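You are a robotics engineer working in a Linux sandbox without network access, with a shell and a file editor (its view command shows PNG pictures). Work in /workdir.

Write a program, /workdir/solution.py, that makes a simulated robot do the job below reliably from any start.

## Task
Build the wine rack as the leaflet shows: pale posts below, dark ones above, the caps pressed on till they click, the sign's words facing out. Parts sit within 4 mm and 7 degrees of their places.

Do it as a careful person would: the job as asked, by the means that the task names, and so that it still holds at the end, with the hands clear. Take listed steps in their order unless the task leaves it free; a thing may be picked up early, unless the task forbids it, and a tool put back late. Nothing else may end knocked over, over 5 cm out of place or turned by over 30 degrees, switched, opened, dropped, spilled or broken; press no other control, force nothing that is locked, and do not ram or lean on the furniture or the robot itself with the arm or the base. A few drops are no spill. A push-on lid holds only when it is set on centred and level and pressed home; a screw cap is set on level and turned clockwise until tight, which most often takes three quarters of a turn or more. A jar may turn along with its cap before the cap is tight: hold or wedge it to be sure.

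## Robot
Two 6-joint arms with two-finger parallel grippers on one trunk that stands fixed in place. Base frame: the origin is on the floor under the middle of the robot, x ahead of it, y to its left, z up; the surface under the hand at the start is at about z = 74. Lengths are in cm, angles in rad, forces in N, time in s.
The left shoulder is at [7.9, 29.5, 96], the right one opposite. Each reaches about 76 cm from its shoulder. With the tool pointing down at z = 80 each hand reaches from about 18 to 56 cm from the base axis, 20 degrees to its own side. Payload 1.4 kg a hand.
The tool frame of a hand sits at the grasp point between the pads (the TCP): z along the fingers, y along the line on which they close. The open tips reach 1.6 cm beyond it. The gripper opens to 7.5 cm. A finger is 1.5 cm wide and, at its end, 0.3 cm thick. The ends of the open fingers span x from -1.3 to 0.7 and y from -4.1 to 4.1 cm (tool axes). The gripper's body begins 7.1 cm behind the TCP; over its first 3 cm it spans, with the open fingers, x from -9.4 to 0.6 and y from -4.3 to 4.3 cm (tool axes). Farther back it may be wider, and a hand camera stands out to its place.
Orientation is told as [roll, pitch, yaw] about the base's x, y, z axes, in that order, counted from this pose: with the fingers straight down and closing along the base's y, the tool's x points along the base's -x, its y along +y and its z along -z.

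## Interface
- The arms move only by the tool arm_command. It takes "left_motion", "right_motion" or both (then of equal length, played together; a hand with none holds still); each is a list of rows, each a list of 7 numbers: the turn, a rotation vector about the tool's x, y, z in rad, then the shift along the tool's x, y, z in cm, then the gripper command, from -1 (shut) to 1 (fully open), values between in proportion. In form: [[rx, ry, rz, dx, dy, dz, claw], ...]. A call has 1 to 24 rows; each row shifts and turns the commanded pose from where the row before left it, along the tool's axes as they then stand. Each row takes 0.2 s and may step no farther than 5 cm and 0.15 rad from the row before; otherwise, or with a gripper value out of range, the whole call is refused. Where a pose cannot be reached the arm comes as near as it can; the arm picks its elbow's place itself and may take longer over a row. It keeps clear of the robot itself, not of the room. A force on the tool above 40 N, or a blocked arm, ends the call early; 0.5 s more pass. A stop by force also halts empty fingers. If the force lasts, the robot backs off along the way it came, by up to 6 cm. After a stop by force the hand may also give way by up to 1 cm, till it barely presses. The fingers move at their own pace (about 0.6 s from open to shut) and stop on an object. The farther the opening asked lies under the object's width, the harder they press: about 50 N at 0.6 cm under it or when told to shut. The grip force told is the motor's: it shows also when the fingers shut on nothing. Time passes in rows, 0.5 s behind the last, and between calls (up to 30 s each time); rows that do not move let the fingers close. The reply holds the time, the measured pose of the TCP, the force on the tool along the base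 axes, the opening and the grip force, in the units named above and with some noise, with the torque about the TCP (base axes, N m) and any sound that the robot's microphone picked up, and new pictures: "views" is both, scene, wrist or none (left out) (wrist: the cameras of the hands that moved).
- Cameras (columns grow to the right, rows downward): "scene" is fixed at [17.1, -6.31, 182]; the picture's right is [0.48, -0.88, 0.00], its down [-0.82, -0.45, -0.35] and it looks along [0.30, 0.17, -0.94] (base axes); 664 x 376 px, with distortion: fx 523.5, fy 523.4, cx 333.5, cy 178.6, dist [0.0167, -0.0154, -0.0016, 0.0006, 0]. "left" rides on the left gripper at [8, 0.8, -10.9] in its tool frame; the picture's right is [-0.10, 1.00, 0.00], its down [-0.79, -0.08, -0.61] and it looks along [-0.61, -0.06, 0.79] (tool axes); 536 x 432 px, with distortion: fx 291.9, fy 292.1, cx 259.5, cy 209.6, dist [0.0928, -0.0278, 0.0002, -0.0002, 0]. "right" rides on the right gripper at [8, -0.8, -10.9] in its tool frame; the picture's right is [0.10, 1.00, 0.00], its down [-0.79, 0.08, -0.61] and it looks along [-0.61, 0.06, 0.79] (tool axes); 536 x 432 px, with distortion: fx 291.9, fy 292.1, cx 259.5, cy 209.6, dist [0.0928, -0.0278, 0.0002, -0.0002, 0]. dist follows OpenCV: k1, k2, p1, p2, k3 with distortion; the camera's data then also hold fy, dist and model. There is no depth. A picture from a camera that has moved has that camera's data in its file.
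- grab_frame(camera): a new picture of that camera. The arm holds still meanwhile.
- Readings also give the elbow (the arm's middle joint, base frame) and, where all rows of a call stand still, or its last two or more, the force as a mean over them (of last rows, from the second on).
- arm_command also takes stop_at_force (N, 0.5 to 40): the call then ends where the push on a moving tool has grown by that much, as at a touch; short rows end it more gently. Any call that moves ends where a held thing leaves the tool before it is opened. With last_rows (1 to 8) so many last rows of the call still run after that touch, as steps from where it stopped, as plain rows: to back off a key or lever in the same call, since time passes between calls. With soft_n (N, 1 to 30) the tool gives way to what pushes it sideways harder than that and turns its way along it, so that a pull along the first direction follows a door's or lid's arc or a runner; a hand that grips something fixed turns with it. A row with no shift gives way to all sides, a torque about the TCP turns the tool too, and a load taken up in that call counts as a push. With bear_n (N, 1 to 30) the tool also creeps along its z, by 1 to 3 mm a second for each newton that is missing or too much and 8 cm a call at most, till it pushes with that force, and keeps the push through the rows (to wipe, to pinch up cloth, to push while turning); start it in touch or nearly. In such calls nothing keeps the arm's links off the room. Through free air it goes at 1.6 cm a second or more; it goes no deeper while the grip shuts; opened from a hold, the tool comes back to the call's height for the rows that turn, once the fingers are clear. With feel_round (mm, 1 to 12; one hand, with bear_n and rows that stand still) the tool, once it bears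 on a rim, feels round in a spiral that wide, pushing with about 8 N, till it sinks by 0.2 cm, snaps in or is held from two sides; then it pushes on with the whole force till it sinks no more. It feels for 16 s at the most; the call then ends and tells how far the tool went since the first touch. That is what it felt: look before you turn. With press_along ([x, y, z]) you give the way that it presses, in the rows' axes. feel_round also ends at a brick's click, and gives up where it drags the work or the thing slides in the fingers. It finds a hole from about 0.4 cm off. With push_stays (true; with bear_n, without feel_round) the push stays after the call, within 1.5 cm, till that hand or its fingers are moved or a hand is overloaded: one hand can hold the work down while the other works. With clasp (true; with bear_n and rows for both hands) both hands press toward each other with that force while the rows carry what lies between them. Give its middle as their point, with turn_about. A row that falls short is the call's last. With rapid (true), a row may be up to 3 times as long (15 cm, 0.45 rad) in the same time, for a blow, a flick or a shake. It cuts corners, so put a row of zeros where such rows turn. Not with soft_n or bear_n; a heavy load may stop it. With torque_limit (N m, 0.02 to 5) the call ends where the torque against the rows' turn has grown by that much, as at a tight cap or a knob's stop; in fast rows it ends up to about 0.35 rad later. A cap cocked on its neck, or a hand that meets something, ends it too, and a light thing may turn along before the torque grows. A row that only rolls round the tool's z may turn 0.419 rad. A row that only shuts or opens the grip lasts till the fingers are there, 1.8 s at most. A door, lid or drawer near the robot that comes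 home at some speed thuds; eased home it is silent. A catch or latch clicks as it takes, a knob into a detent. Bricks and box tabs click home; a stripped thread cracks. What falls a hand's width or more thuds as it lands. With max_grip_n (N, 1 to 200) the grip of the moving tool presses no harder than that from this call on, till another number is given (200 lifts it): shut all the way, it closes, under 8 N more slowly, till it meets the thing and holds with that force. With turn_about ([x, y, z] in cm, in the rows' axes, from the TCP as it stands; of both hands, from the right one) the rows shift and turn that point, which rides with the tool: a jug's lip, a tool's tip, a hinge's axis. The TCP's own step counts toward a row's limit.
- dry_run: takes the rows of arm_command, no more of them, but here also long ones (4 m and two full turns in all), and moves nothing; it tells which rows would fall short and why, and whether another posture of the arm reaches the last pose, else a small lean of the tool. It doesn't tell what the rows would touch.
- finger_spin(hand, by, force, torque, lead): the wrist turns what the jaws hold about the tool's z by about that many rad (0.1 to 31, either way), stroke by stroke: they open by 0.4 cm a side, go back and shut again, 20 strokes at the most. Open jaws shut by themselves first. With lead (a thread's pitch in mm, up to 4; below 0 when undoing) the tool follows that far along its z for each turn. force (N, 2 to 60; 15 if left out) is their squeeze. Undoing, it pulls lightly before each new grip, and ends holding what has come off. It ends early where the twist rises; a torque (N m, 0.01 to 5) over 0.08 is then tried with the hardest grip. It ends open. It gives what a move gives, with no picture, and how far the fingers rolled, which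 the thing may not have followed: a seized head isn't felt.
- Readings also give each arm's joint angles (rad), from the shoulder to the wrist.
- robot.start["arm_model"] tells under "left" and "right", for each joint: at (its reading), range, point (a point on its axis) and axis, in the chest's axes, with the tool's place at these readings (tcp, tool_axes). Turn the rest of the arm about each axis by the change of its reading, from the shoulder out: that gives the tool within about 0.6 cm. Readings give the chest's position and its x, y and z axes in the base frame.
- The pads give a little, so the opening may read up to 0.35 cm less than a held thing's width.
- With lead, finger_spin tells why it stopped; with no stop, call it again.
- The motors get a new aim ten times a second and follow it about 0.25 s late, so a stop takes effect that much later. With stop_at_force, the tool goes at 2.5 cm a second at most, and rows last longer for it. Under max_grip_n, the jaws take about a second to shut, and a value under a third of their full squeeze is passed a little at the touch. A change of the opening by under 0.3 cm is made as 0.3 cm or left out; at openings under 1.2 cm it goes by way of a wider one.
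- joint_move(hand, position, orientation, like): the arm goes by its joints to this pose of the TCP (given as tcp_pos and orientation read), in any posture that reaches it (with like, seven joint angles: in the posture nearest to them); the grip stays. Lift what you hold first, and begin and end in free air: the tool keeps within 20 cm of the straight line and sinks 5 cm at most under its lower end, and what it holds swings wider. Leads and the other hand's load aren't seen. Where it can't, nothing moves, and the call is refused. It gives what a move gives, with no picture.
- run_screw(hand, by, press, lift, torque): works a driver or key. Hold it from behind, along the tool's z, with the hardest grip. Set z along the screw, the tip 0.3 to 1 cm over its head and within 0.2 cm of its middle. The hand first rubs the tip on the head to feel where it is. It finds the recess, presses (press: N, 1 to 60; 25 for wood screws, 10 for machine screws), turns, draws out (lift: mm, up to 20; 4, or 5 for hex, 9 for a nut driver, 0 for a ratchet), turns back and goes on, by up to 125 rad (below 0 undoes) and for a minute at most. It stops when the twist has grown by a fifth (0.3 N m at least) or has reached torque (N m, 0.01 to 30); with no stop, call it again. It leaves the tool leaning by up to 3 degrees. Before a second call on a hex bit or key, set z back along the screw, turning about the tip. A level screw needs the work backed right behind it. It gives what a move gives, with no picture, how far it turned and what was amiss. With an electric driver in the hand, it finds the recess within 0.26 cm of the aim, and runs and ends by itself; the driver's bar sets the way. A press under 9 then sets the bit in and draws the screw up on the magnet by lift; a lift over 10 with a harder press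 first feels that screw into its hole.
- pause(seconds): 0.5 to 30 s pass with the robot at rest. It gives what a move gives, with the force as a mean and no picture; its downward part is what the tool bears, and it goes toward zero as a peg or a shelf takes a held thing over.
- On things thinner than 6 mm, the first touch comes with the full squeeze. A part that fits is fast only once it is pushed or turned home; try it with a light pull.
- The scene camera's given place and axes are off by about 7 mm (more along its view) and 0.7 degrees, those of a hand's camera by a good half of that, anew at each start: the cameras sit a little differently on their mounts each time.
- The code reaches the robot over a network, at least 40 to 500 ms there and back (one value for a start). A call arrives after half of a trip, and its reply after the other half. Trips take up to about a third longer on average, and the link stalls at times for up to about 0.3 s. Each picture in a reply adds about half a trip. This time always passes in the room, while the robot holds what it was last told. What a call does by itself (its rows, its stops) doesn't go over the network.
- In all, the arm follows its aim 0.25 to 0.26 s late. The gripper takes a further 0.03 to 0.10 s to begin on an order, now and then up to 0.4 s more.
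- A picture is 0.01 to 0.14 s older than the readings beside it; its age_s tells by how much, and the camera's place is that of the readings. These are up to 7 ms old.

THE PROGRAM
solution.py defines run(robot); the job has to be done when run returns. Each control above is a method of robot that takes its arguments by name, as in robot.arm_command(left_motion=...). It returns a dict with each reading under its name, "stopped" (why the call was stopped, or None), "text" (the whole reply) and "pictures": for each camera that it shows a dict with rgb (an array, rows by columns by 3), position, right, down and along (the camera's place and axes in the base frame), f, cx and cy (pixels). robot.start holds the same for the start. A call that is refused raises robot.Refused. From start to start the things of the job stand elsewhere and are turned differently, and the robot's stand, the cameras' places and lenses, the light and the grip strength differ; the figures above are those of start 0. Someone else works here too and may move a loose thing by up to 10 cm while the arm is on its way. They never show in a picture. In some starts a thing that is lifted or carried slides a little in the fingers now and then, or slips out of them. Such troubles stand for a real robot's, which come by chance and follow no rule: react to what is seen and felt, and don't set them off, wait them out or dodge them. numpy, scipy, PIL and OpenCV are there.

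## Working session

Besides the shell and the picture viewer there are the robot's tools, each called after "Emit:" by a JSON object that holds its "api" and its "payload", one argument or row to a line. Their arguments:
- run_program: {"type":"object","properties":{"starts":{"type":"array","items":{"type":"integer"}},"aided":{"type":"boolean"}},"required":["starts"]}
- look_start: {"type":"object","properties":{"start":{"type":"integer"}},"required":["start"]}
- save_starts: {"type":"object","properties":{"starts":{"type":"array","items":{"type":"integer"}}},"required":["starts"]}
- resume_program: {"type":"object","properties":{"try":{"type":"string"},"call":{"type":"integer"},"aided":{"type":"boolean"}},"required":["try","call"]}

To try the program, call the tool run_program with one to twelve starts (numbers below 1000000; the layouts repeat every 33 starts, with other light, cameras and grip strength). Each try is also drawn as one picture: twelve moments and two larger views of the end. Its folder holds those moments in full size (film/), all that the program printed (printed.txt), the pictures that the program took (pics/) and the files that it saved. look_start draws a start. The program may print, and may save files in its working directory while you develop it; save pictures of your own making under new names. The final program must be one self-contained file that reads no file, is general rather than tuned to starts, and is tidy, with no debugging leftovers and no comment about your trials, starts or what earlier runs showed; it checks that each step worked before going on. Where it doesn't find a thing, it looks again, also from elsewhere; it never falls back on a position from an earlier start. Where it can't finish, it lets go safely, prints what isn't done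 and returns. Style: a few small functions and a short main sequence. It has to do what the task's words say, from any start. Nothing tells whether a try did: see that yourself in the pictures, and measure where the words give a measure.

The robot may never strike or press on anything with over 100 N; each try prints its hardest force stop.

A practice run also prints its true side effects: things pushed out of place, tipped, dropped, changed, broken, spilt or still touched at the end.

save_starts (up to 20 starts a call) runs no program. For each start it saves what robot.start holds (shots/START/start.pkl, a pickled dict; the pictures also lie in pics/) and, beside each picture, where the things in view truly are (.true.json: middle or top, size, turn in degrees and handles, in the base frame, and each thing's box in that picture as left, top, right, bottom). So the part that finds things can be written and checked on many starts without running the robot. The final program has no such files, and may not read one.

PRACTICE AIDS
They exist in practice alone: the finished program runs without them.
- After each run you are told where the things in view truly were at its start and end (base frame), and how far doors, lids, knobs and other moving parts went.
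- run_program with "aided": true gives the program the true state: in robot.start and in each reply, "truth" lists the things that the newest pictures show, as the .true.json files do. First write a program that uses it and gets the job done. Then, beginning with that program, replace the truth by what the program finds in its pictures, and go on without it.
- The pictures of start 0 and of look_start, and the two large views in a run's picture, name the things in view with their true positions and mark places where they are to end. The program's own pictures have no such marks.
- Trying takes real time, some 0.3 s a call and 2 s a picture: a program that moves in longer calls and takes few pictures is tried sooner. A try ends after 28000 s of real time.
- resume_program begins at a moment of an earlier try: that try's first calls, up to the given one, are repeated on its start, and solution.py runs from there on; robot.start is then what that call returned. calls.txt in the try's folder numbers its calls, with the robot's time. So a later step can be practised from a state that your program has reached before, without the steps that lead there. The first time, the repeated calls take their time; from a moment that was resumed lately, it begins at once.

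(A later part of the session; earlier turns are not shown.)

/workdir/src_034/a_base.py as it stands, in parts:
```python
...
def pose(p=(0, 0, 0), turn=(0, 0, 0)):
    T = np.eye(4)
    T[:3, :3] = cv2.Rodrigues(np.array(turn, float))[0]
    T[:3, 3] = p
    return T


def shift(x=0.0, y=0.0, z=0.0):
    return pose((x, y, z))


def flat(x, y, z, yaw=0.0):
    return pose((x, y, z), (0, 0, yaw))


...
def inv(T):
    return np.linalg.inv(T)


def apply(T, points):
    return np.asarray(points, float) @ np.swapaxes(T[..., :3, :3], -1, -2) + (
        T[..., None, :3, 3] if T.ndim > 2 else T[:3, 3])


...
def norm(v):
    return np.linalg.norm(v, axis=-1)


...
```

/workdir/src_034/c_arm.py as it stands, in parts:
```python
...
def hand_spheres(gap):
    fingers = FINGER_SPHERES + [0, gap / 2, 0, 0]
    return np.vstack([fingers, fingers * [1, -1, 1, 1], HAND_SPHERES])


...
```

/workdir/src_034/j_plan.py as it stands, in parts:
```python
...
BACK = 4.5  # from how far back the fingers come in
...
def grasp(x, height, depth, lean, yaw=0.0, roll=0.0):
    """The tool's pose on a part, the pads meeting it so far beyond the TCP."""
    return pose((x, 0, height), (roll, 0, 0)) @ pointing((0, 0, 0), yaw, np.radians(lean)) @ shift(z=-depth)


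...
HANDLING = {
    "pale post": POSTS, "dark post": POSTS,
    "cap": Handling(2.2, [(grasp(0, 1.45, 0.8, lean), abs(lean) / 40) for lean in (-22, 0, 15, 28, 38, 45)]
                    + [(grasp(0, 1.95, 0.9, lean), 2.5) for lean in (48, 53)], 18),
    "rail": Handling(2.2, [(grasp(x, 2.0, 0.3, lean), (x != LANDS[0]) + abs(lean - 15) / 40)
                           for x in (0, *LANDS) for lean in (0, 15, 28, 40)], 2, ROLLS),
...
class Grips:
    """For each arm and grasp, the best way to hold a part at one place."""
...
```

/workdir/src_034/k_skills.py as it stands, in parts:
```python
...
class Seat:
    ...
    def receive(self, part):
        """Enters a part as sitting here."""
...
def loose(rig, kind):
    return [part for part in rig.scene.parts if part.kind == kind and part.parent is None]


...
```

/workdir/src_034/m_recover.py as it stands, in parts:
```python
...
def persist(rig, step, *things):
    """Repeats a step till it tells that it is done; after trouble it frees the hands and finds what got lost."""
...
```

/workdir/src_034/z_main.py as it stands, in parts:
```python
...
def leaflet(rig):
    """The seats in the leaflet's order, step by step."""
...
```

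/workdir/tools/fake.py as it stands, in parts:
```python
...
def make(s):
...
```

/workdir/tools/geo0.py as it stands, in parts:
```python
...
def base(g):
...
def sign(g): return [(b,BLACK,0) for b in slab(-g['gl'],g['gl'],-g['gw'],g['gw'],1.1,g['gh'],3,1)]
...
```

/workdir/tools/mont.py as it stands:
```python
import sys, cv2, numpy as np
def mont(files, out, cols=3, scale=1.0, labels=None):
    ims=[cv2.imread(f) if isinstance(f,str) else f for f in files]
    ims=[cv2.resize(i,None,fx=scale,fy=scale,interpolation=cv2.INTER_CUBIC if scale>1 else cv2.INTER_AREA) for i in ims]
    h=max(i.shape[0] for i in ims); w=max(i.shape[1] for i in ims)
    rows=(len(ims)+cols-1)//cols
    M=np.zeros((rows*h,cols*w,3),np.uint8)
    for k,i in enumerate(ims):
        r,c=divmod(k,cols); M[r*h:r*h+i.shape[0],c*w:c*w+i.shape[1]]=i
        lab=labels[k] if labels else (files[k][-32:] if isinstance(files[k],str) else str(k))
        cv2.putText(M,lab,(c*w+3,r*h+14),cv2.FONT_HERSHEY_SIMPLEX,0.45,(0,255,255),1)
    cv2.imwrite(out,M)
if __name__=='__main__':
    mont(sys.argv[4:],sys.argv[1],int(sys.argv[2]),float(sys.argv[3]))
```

View /workdir/view/a.png

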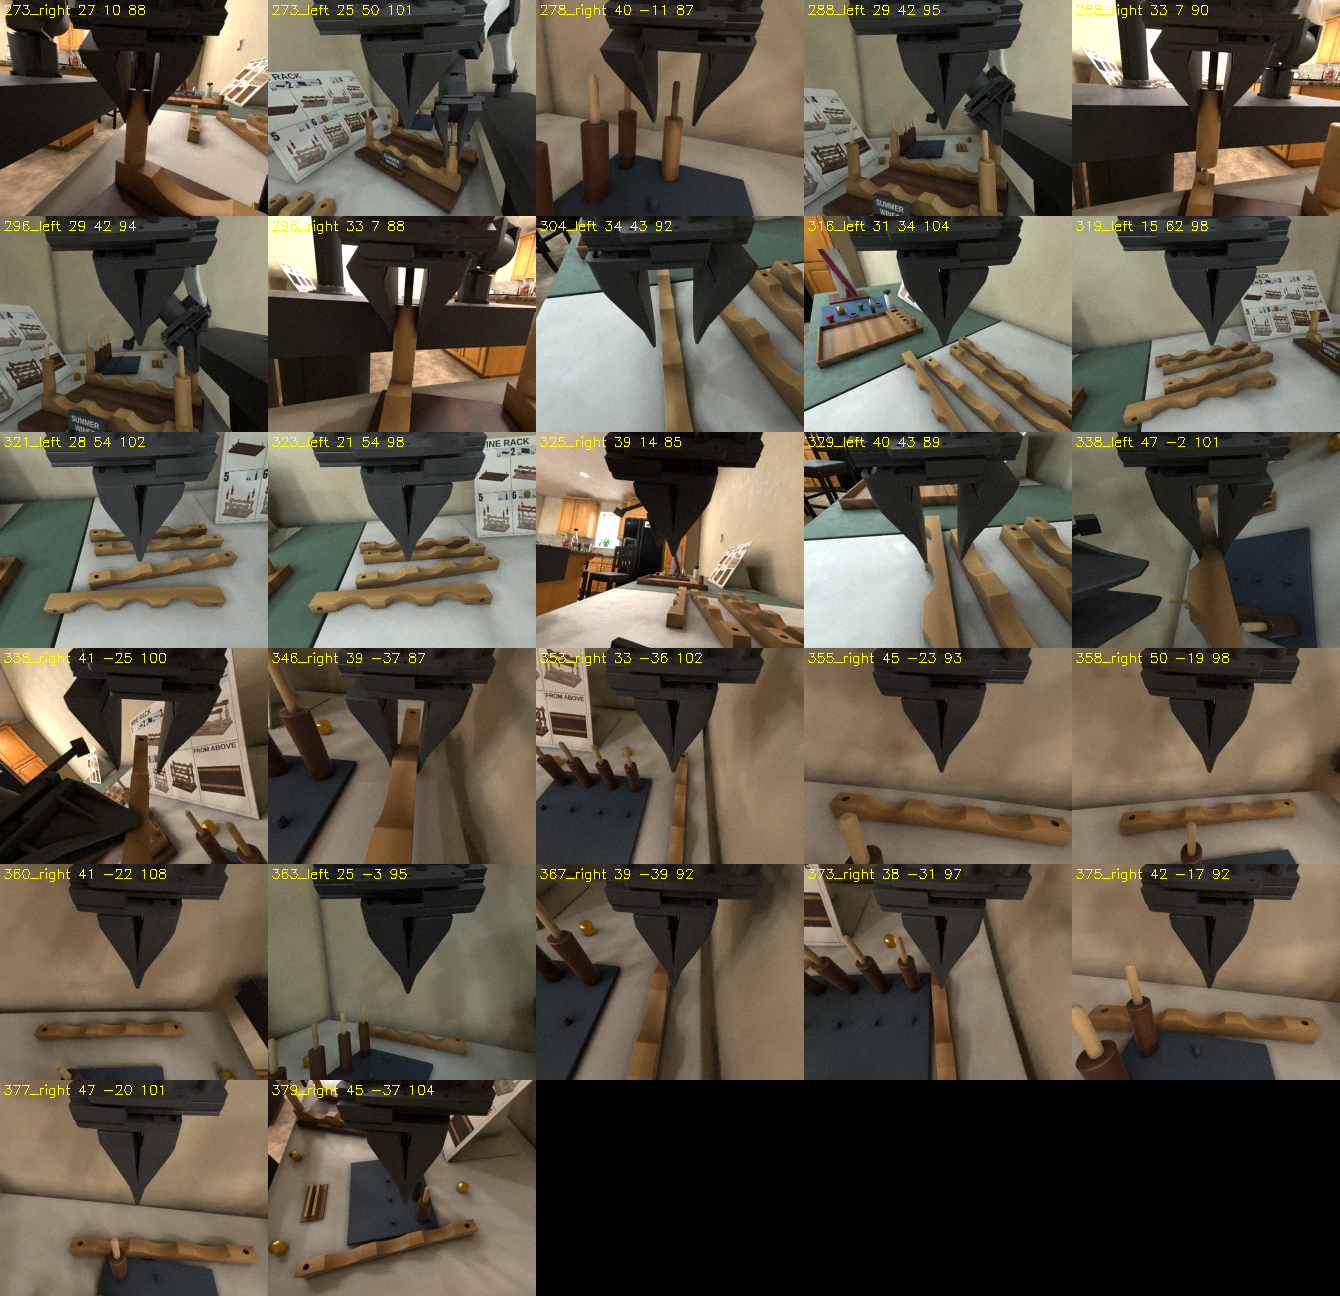

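```bash
cd /workdir; cat > tools/t41.py <<'E'
# a rail lying on the right side of the table: can it be brought to each seat?
import sys; sys.path.insert(0,'/workdir/tools')
from fake import *
import lib
def lg(*a):
    if a[0] in('SALVAGE','DELIVER','meeting','ASIDE','NUDGE','TROUBLE','CARRY'): print('  ',*[f'{x:.1f}' if isinstance(x,float) else x for x in a])
    if a[0]=='SALVAGE': rig.width=a[3]
    if a[0] in('DELIVER','CARRY'): rig.width=HANDLING[a[1]].width
lib.log=lg; lib.FRICTION*=0; lib.STIFFNESS*=1e6
def scene(s,upto,B=None):
    global rig
    rig=make(s); rig.steps=leaflet(rig); rig.arranged=True
    if B is not None: rig.base.T=B
    for a in rig.arms: a.q=a.aim=a.parked
    for seat in sum(rig.steps,[])[:upto]:
        p=sorted(loose(rig,seat.kind),key=lambda p:p.T[0,3])[0]; seat.receive(p)
    return rig
if __name__=='__main__':
  for upto,T in ((14,flat(34.6,-34.3,74,np.radians(-19))),(14,flat(35,-39,74,0)),(7,flat(35,-39,74,0))):
    rig=scene(13,upto); seat=sum(rig.steps,[])[upto]; print(upto,seat,rig.edges,seat.pose()[:3,3])
    for p in loose(rig,'rail')[1:]: rig.scene.parts.remove(p)
    part=loose(rig,'rail')[0]; part.T=T
    print(' take',Grips(rig,part,part.T,True).cost,'leave',Grips(rig,part,seat.pose(),False).cost,sep='\n')
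    t=time.time()
    try: persist(rig,bring,seat); print('ok')
    except Trouble as e: print('FAILED',e)
    print('%.0fs'%(time.time()-t))
E
cd tools; OMP_NUM_THREADS=1 timeout 500 python3 t41.py | cut -c1-170 | awk '!s[$0]++'
```

```text
14 the rail at (-14.0, 7.35) of level 3 (np.float64(16.800000000000008), np.float64(-43.200000000000074), np.float64(69.19999999999953)) [34.41  5.85 96.2 ]
 take
[[  inf   inf   inf   inf   inf   inf   inf   inf   inf   inf   inf   inf]
 [ 2.31  5.71 12.18   inf  3.3   9.3    inf   inf  1.83  2.6   8.16 16.56]]
leave
[[ inf 0.86 0.92  inf  inf 0.23 0.4  1.08  inf  inf 0.74 1.89]
 [ inf  inf  inf  inf  inf  inf  inf  inf  inf  inf  inf  inf]]
   NUDGE rail right [ 37.75 -33.8   74.7 ] [ 32.2  -36.09  74.7 ] 0.5
   NUDGE rail right [ 45.03 -41.32  74.7 ] [ 37.03 -41.32  74.7 ] 4.0
   TROUBLE there is no way to bring the rail to its seat 
FAILED there is no way to bring the rail to its seat
141s
[[ inf  inf  inf  inf  inf  inf  inf  inf  inf  inf  inf  inf]
 [2.42 4.54  inf  inf 3.    inf  inf  inf 2.07 2.6  6.94  inf]]
   NUDGE rail right [ 51.77 -39.    74.7 ] [ 42.77 -39.    74.7 ] -2.3
   NUDGE rail right [ 42.59 -39.87  74.7 ] [ 37.97 -37.95  74.7 ] -0.1
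92s
7 the rail at (-14.0, -4.65) of level 2 (np.float64(16.800000000000008), np.float64(-43.200000000000074), np.float64(69.19999999999953)) [38.64 17.08 86.  ]
[[0.82 0.73 1.83  inf 0.34 0.63 3.17  inf 1.05 0.59 1.04 3.32]
86s
```

```bash
cd /workdir/tools; cat > t42.py <<'E'
from lib import *
h=HANDLING['rail']; np.set_printoptions(precision=1,linewidth=200)
g,t=np.indices((len(h.grasps),len(h.turns))).reshape(2,-1)
for k,G in enumerate(h.grasps):
    holds=inv(G)@h.turns[t]@h.grasps[g]; ours,theirs=hand_spheres(3.8),hand_spheres(h.opening)
    apart=np.min([(norm(apply(shift(z=away)@holds@shift(z=-back),theirs[:,:3])[:,:,None]-ours[:,:3])-theirs[:,3:]-ours[:,3]).min((1,2)) for away,back in ((0,0),(0,2),(0,BACK),(3,0))],0)
    print(k,'x %.1f'%G[0,3],'camera side %.0f'%np.sign(G[0,0]),apart[t==0].max().round(1),apart[t==1])
E
python3 t42.py
```

```text
0 x 0.0 camera side -1 -3.5 [-3.6 -4.4 -4.9 -6.7 -4.1 -5.9 -5.2 -4.5 -5.7 -4.2 -4.  -4.7]
1 x -0.1 camera side -1 -3.4 [-4.4 -5.3 -6.  -5.2 -5.9 -4.9 -3.9 -2.6 -3.7 -3.6 -4.6 -6.3]
2 x -0.1 camera side -1 -3.2 [-4.9 -6.  -5.  -3.  -5.2 -3.7 -3.1 -2.4 -3.5 -5.3 -7.2 -4.7]
3 x -0.2 camera side -1 -3.3 [-6.7 -5.2 -3.  -3.8 -4.5 -3.1 -2.4 -1.7 -4.7 -6.3 -4.9 -4.5]
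4 x -4.2 camera side -1 -3.5 [-4.1 -5.9 -5.2 -4.5 -6.8 -5.  -3.6 -3.3 -3.6 -4.4 -4.9 -6.7]
5 x -4.3 camera side -1 -3.8 [-5.9 -4.9 -3.9 -2.6 -5.4 -2.6 -2.8 -1.1 -4.4 -5.3 -6.  -5.2]
6 x -4.3 camera side -1 -3.4 [-5.2 -3.7 -3.1 -2.4 -3.6 -2.8 -1.3  0.6 -4.9 -6.  -5.  -3. ]
7 x -4.4 camera side -1 -3.3 [-4.5 -3.1 -2.4 -1.7 -2.9 -1.1  0.6  2.5 -6.7 -5.2 -3.  -3.8]
8 x 4.2 camera side -1 -3.5 [-5.7 -4.2 -4.  -4.7 -3.6 -4.4 -4.9 -6.7 -3.7 -5.3 -4.3 -4. ]
9 x 4.1 camera side -1 -3.4 [-3.7 -3.6 -4.6 -6.3 -4.4 -5.3 -6.  -5.2 -6.1 -4.1 -3.2 -4.2]
10 x 4.1 camera side -1 -3.2 [-3.5 -5.3 -7.2 -4.7 -4.9 -6.  -5.  -3.  -4.3 -3.7 -4.2 -6.4]
11 x 4.0 camera side -1 -2.6 [-4.7 -6.3 -4.9 -4.5 -6.7 -5.2 -3.  -3.8 -3.9 -4.3 -5.6 -5.9]
```

```bash
cd /workdir/tools; cat > t42.py <<'E'
from lib import *
h=HANDLING['rail']; np.set_printoptions(precision=1,linewidth=200)
g,t=np.indices((len(h.grasps),len(h.turns))).reshape(2,-1)
for x,lean in itertools.product((-12.4,-8.4,8.4,12.4),(-15,0,15,28,40)):
    G=grasp(x,2.0,.3,lean)
    holds=inv(G)@h.turns[t]@h.grasps[g]; ours,theirs=hand_spheres(3.8),hand_spheres(h.opening)
    apart=np.min([(norm(apply(shift(z=away)@holds@shift(z=-back),theirs[:,:3])[:,:,None]-ours[:,:3])-theirs[:,3:]-ours[:,3]).min((1,2)) for away,back in ((0,0),(0,2),(0,BACK),(3,0))],0)
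    print(x,lean,''.join('#' if a>1.5 else '+' if a>.4 else '.' for a in apart[t==0]),''.join('#' if a>1.5 else '+' if a>.4 else '.' for a in apart[t==1]))
E
python3 t42.py; grep -h -A12 "SALVAGE rail" ../runs/0[23]*/mylog.txt | grep -E "SALVAGE|gripped|meeting|DELIVER" | sed -E 's/ +/ /g; s/\[ /[/g' | cut -c1-130 | tail -24
```

```text
-12.4 -15 ............ .......+....
-12.4 0 ............ ......##....
-12.4 15 ............ ..+#.###....
-12.4 28 ........+... .+######...+
-12.4 40 ........#... .#######..+#
-8.4 -15 ............ ............
-8.4 0 ............ ............
-8.4 15 ............ ......+#....
-8.4 28 ............ ...+.+##....
-8.4 40 ............ ..+#.###....
8.4 -15 ......+#.... ............
8.4 0 ............ ............
8.4 15 ............ ............
8.4 28 ............ ............
8.4 40 ............ ............
12.4 -15 ..+#.###.... ............
12.4 0 ......+#.... ............
12.4 15 ............ ............
12.4 28 ............ ............
12.4 40 ............ ............
[162 374s] SALVAGE rail left 1.50 2 12.65 False 2 
[168 398s] gripped rail 1.67 [0.13 -0.03 -0.04 -0. 0. 0. ]
[169 399s] DELIVER rail left inf
[169 399s] meeting left 1990 291 3.54 [46.09 -3.15 93.85] apart 4.44 grasp 5
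[95 279s] SALVAGE rail left 2.20 5 1.86 True 23 
[101 297s] gripped rail 2.14 [0.1 -0.01 0. -0. -0. -0. ]
[102 299s] DELIVER rail left 1.02
[150 408s] SALVAGE rail right 2.20 5 4.14 True 24 
[156 429s] gripped rail 2.16 [0.26 -0.02 -0.04 -0. -0. 0. ]
[157 430s] DELIVER rail right 3.17
[135 339s] SALVAGE rail left 2.20 4 6.97 True 25 
[141 358s] gripped rail 2.16 [0.05 -0.09 -0.05 -0. -0.01 -0. ]
[142 360s] DELIVER rail left 3.50
[382 817s] SALVAGE rail left 2.20 7 7.37 False 12 
[390 867s] gripped rail 2.14 [-0.01 -0.14 -0.02 0.01 0. -0.01]
[391 868s] DELIVER rail left inf
[391 868s] meeting left 1773 547 4.56 [38.2 -1.19 111.7 ] apart 2.51 grasp 7
[250 601s] SALVAGE rail left 1.50 27 6.82 True 53 tight
[256 629s] gripped rail 1.65 [-0.05 -0.04 0.05 0. -0. 0. ]
[257 631s] DELIVER rail left 0.99
```

```bash
cd /workdir; ls; ls src tools dev; wc -l final_034.py solution.py; diff -rq src src_034
```

```text
dev
final_034.py
pics
runs
shots
solution.py
src
src_020
src_026b
src_031
src_034
start0
tools
view
dev:
dragtest.py
drop.py
feel.py
near.py
only_survey.py
survey.py
sysid.py
wrap.py

src:
a_base.py
b_parts.py
c_arm.py
d_vision.py
e_scene.py
f_find.py
g_space.py
h_rig.py
i_survey.py
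j_plan.py
k_skills.py
l_arrange.py
m_recover.py
z_main.py

tools:
brief.sh
build.py
calls.py
cmds.py
crops.py
ctx.sh
dbg.py
edit.py
ends.py
explib.py
fake.py
feas.py
fr.py
fr2.py
geo0.py
kin.py
lag.py
lag2.py
last.py
lib.py
looks.py
m1.py
m2.py
m3.py
m4.py
meas.py
mklayout.py
mont.py
near.py
plan.py
plot.py
reach.py
replay.py
rerun.py
rescue.py
seq.py
sid.py
sid2.py
sid3.py
signs.py
slides.py
state.py
stiff.py
sum.sh
t1.py
t10.py
t11.py
t12.py
t13.py
t14.py
t15.py
t16.py
t17.py
t18.py
t19.py
t2.py
t20.py
t21.py
t22.py
t23.py
t24.py
t25.py
t26.py
t27.py
t28.py
t29.py
t3.py
t30.py
t31.py
t32.py
t33.py
t34.py
t35.py
t36.py
t37.py
t38.py
t39.py
t4.py
t40.py
t41.py
t42.py
t5.py
t6.py
t7.py
t8.py
t9.py
truth.py
viz.py
zoom.py
  2371 final_034.py
  2510 solution.py
  4881 total
```

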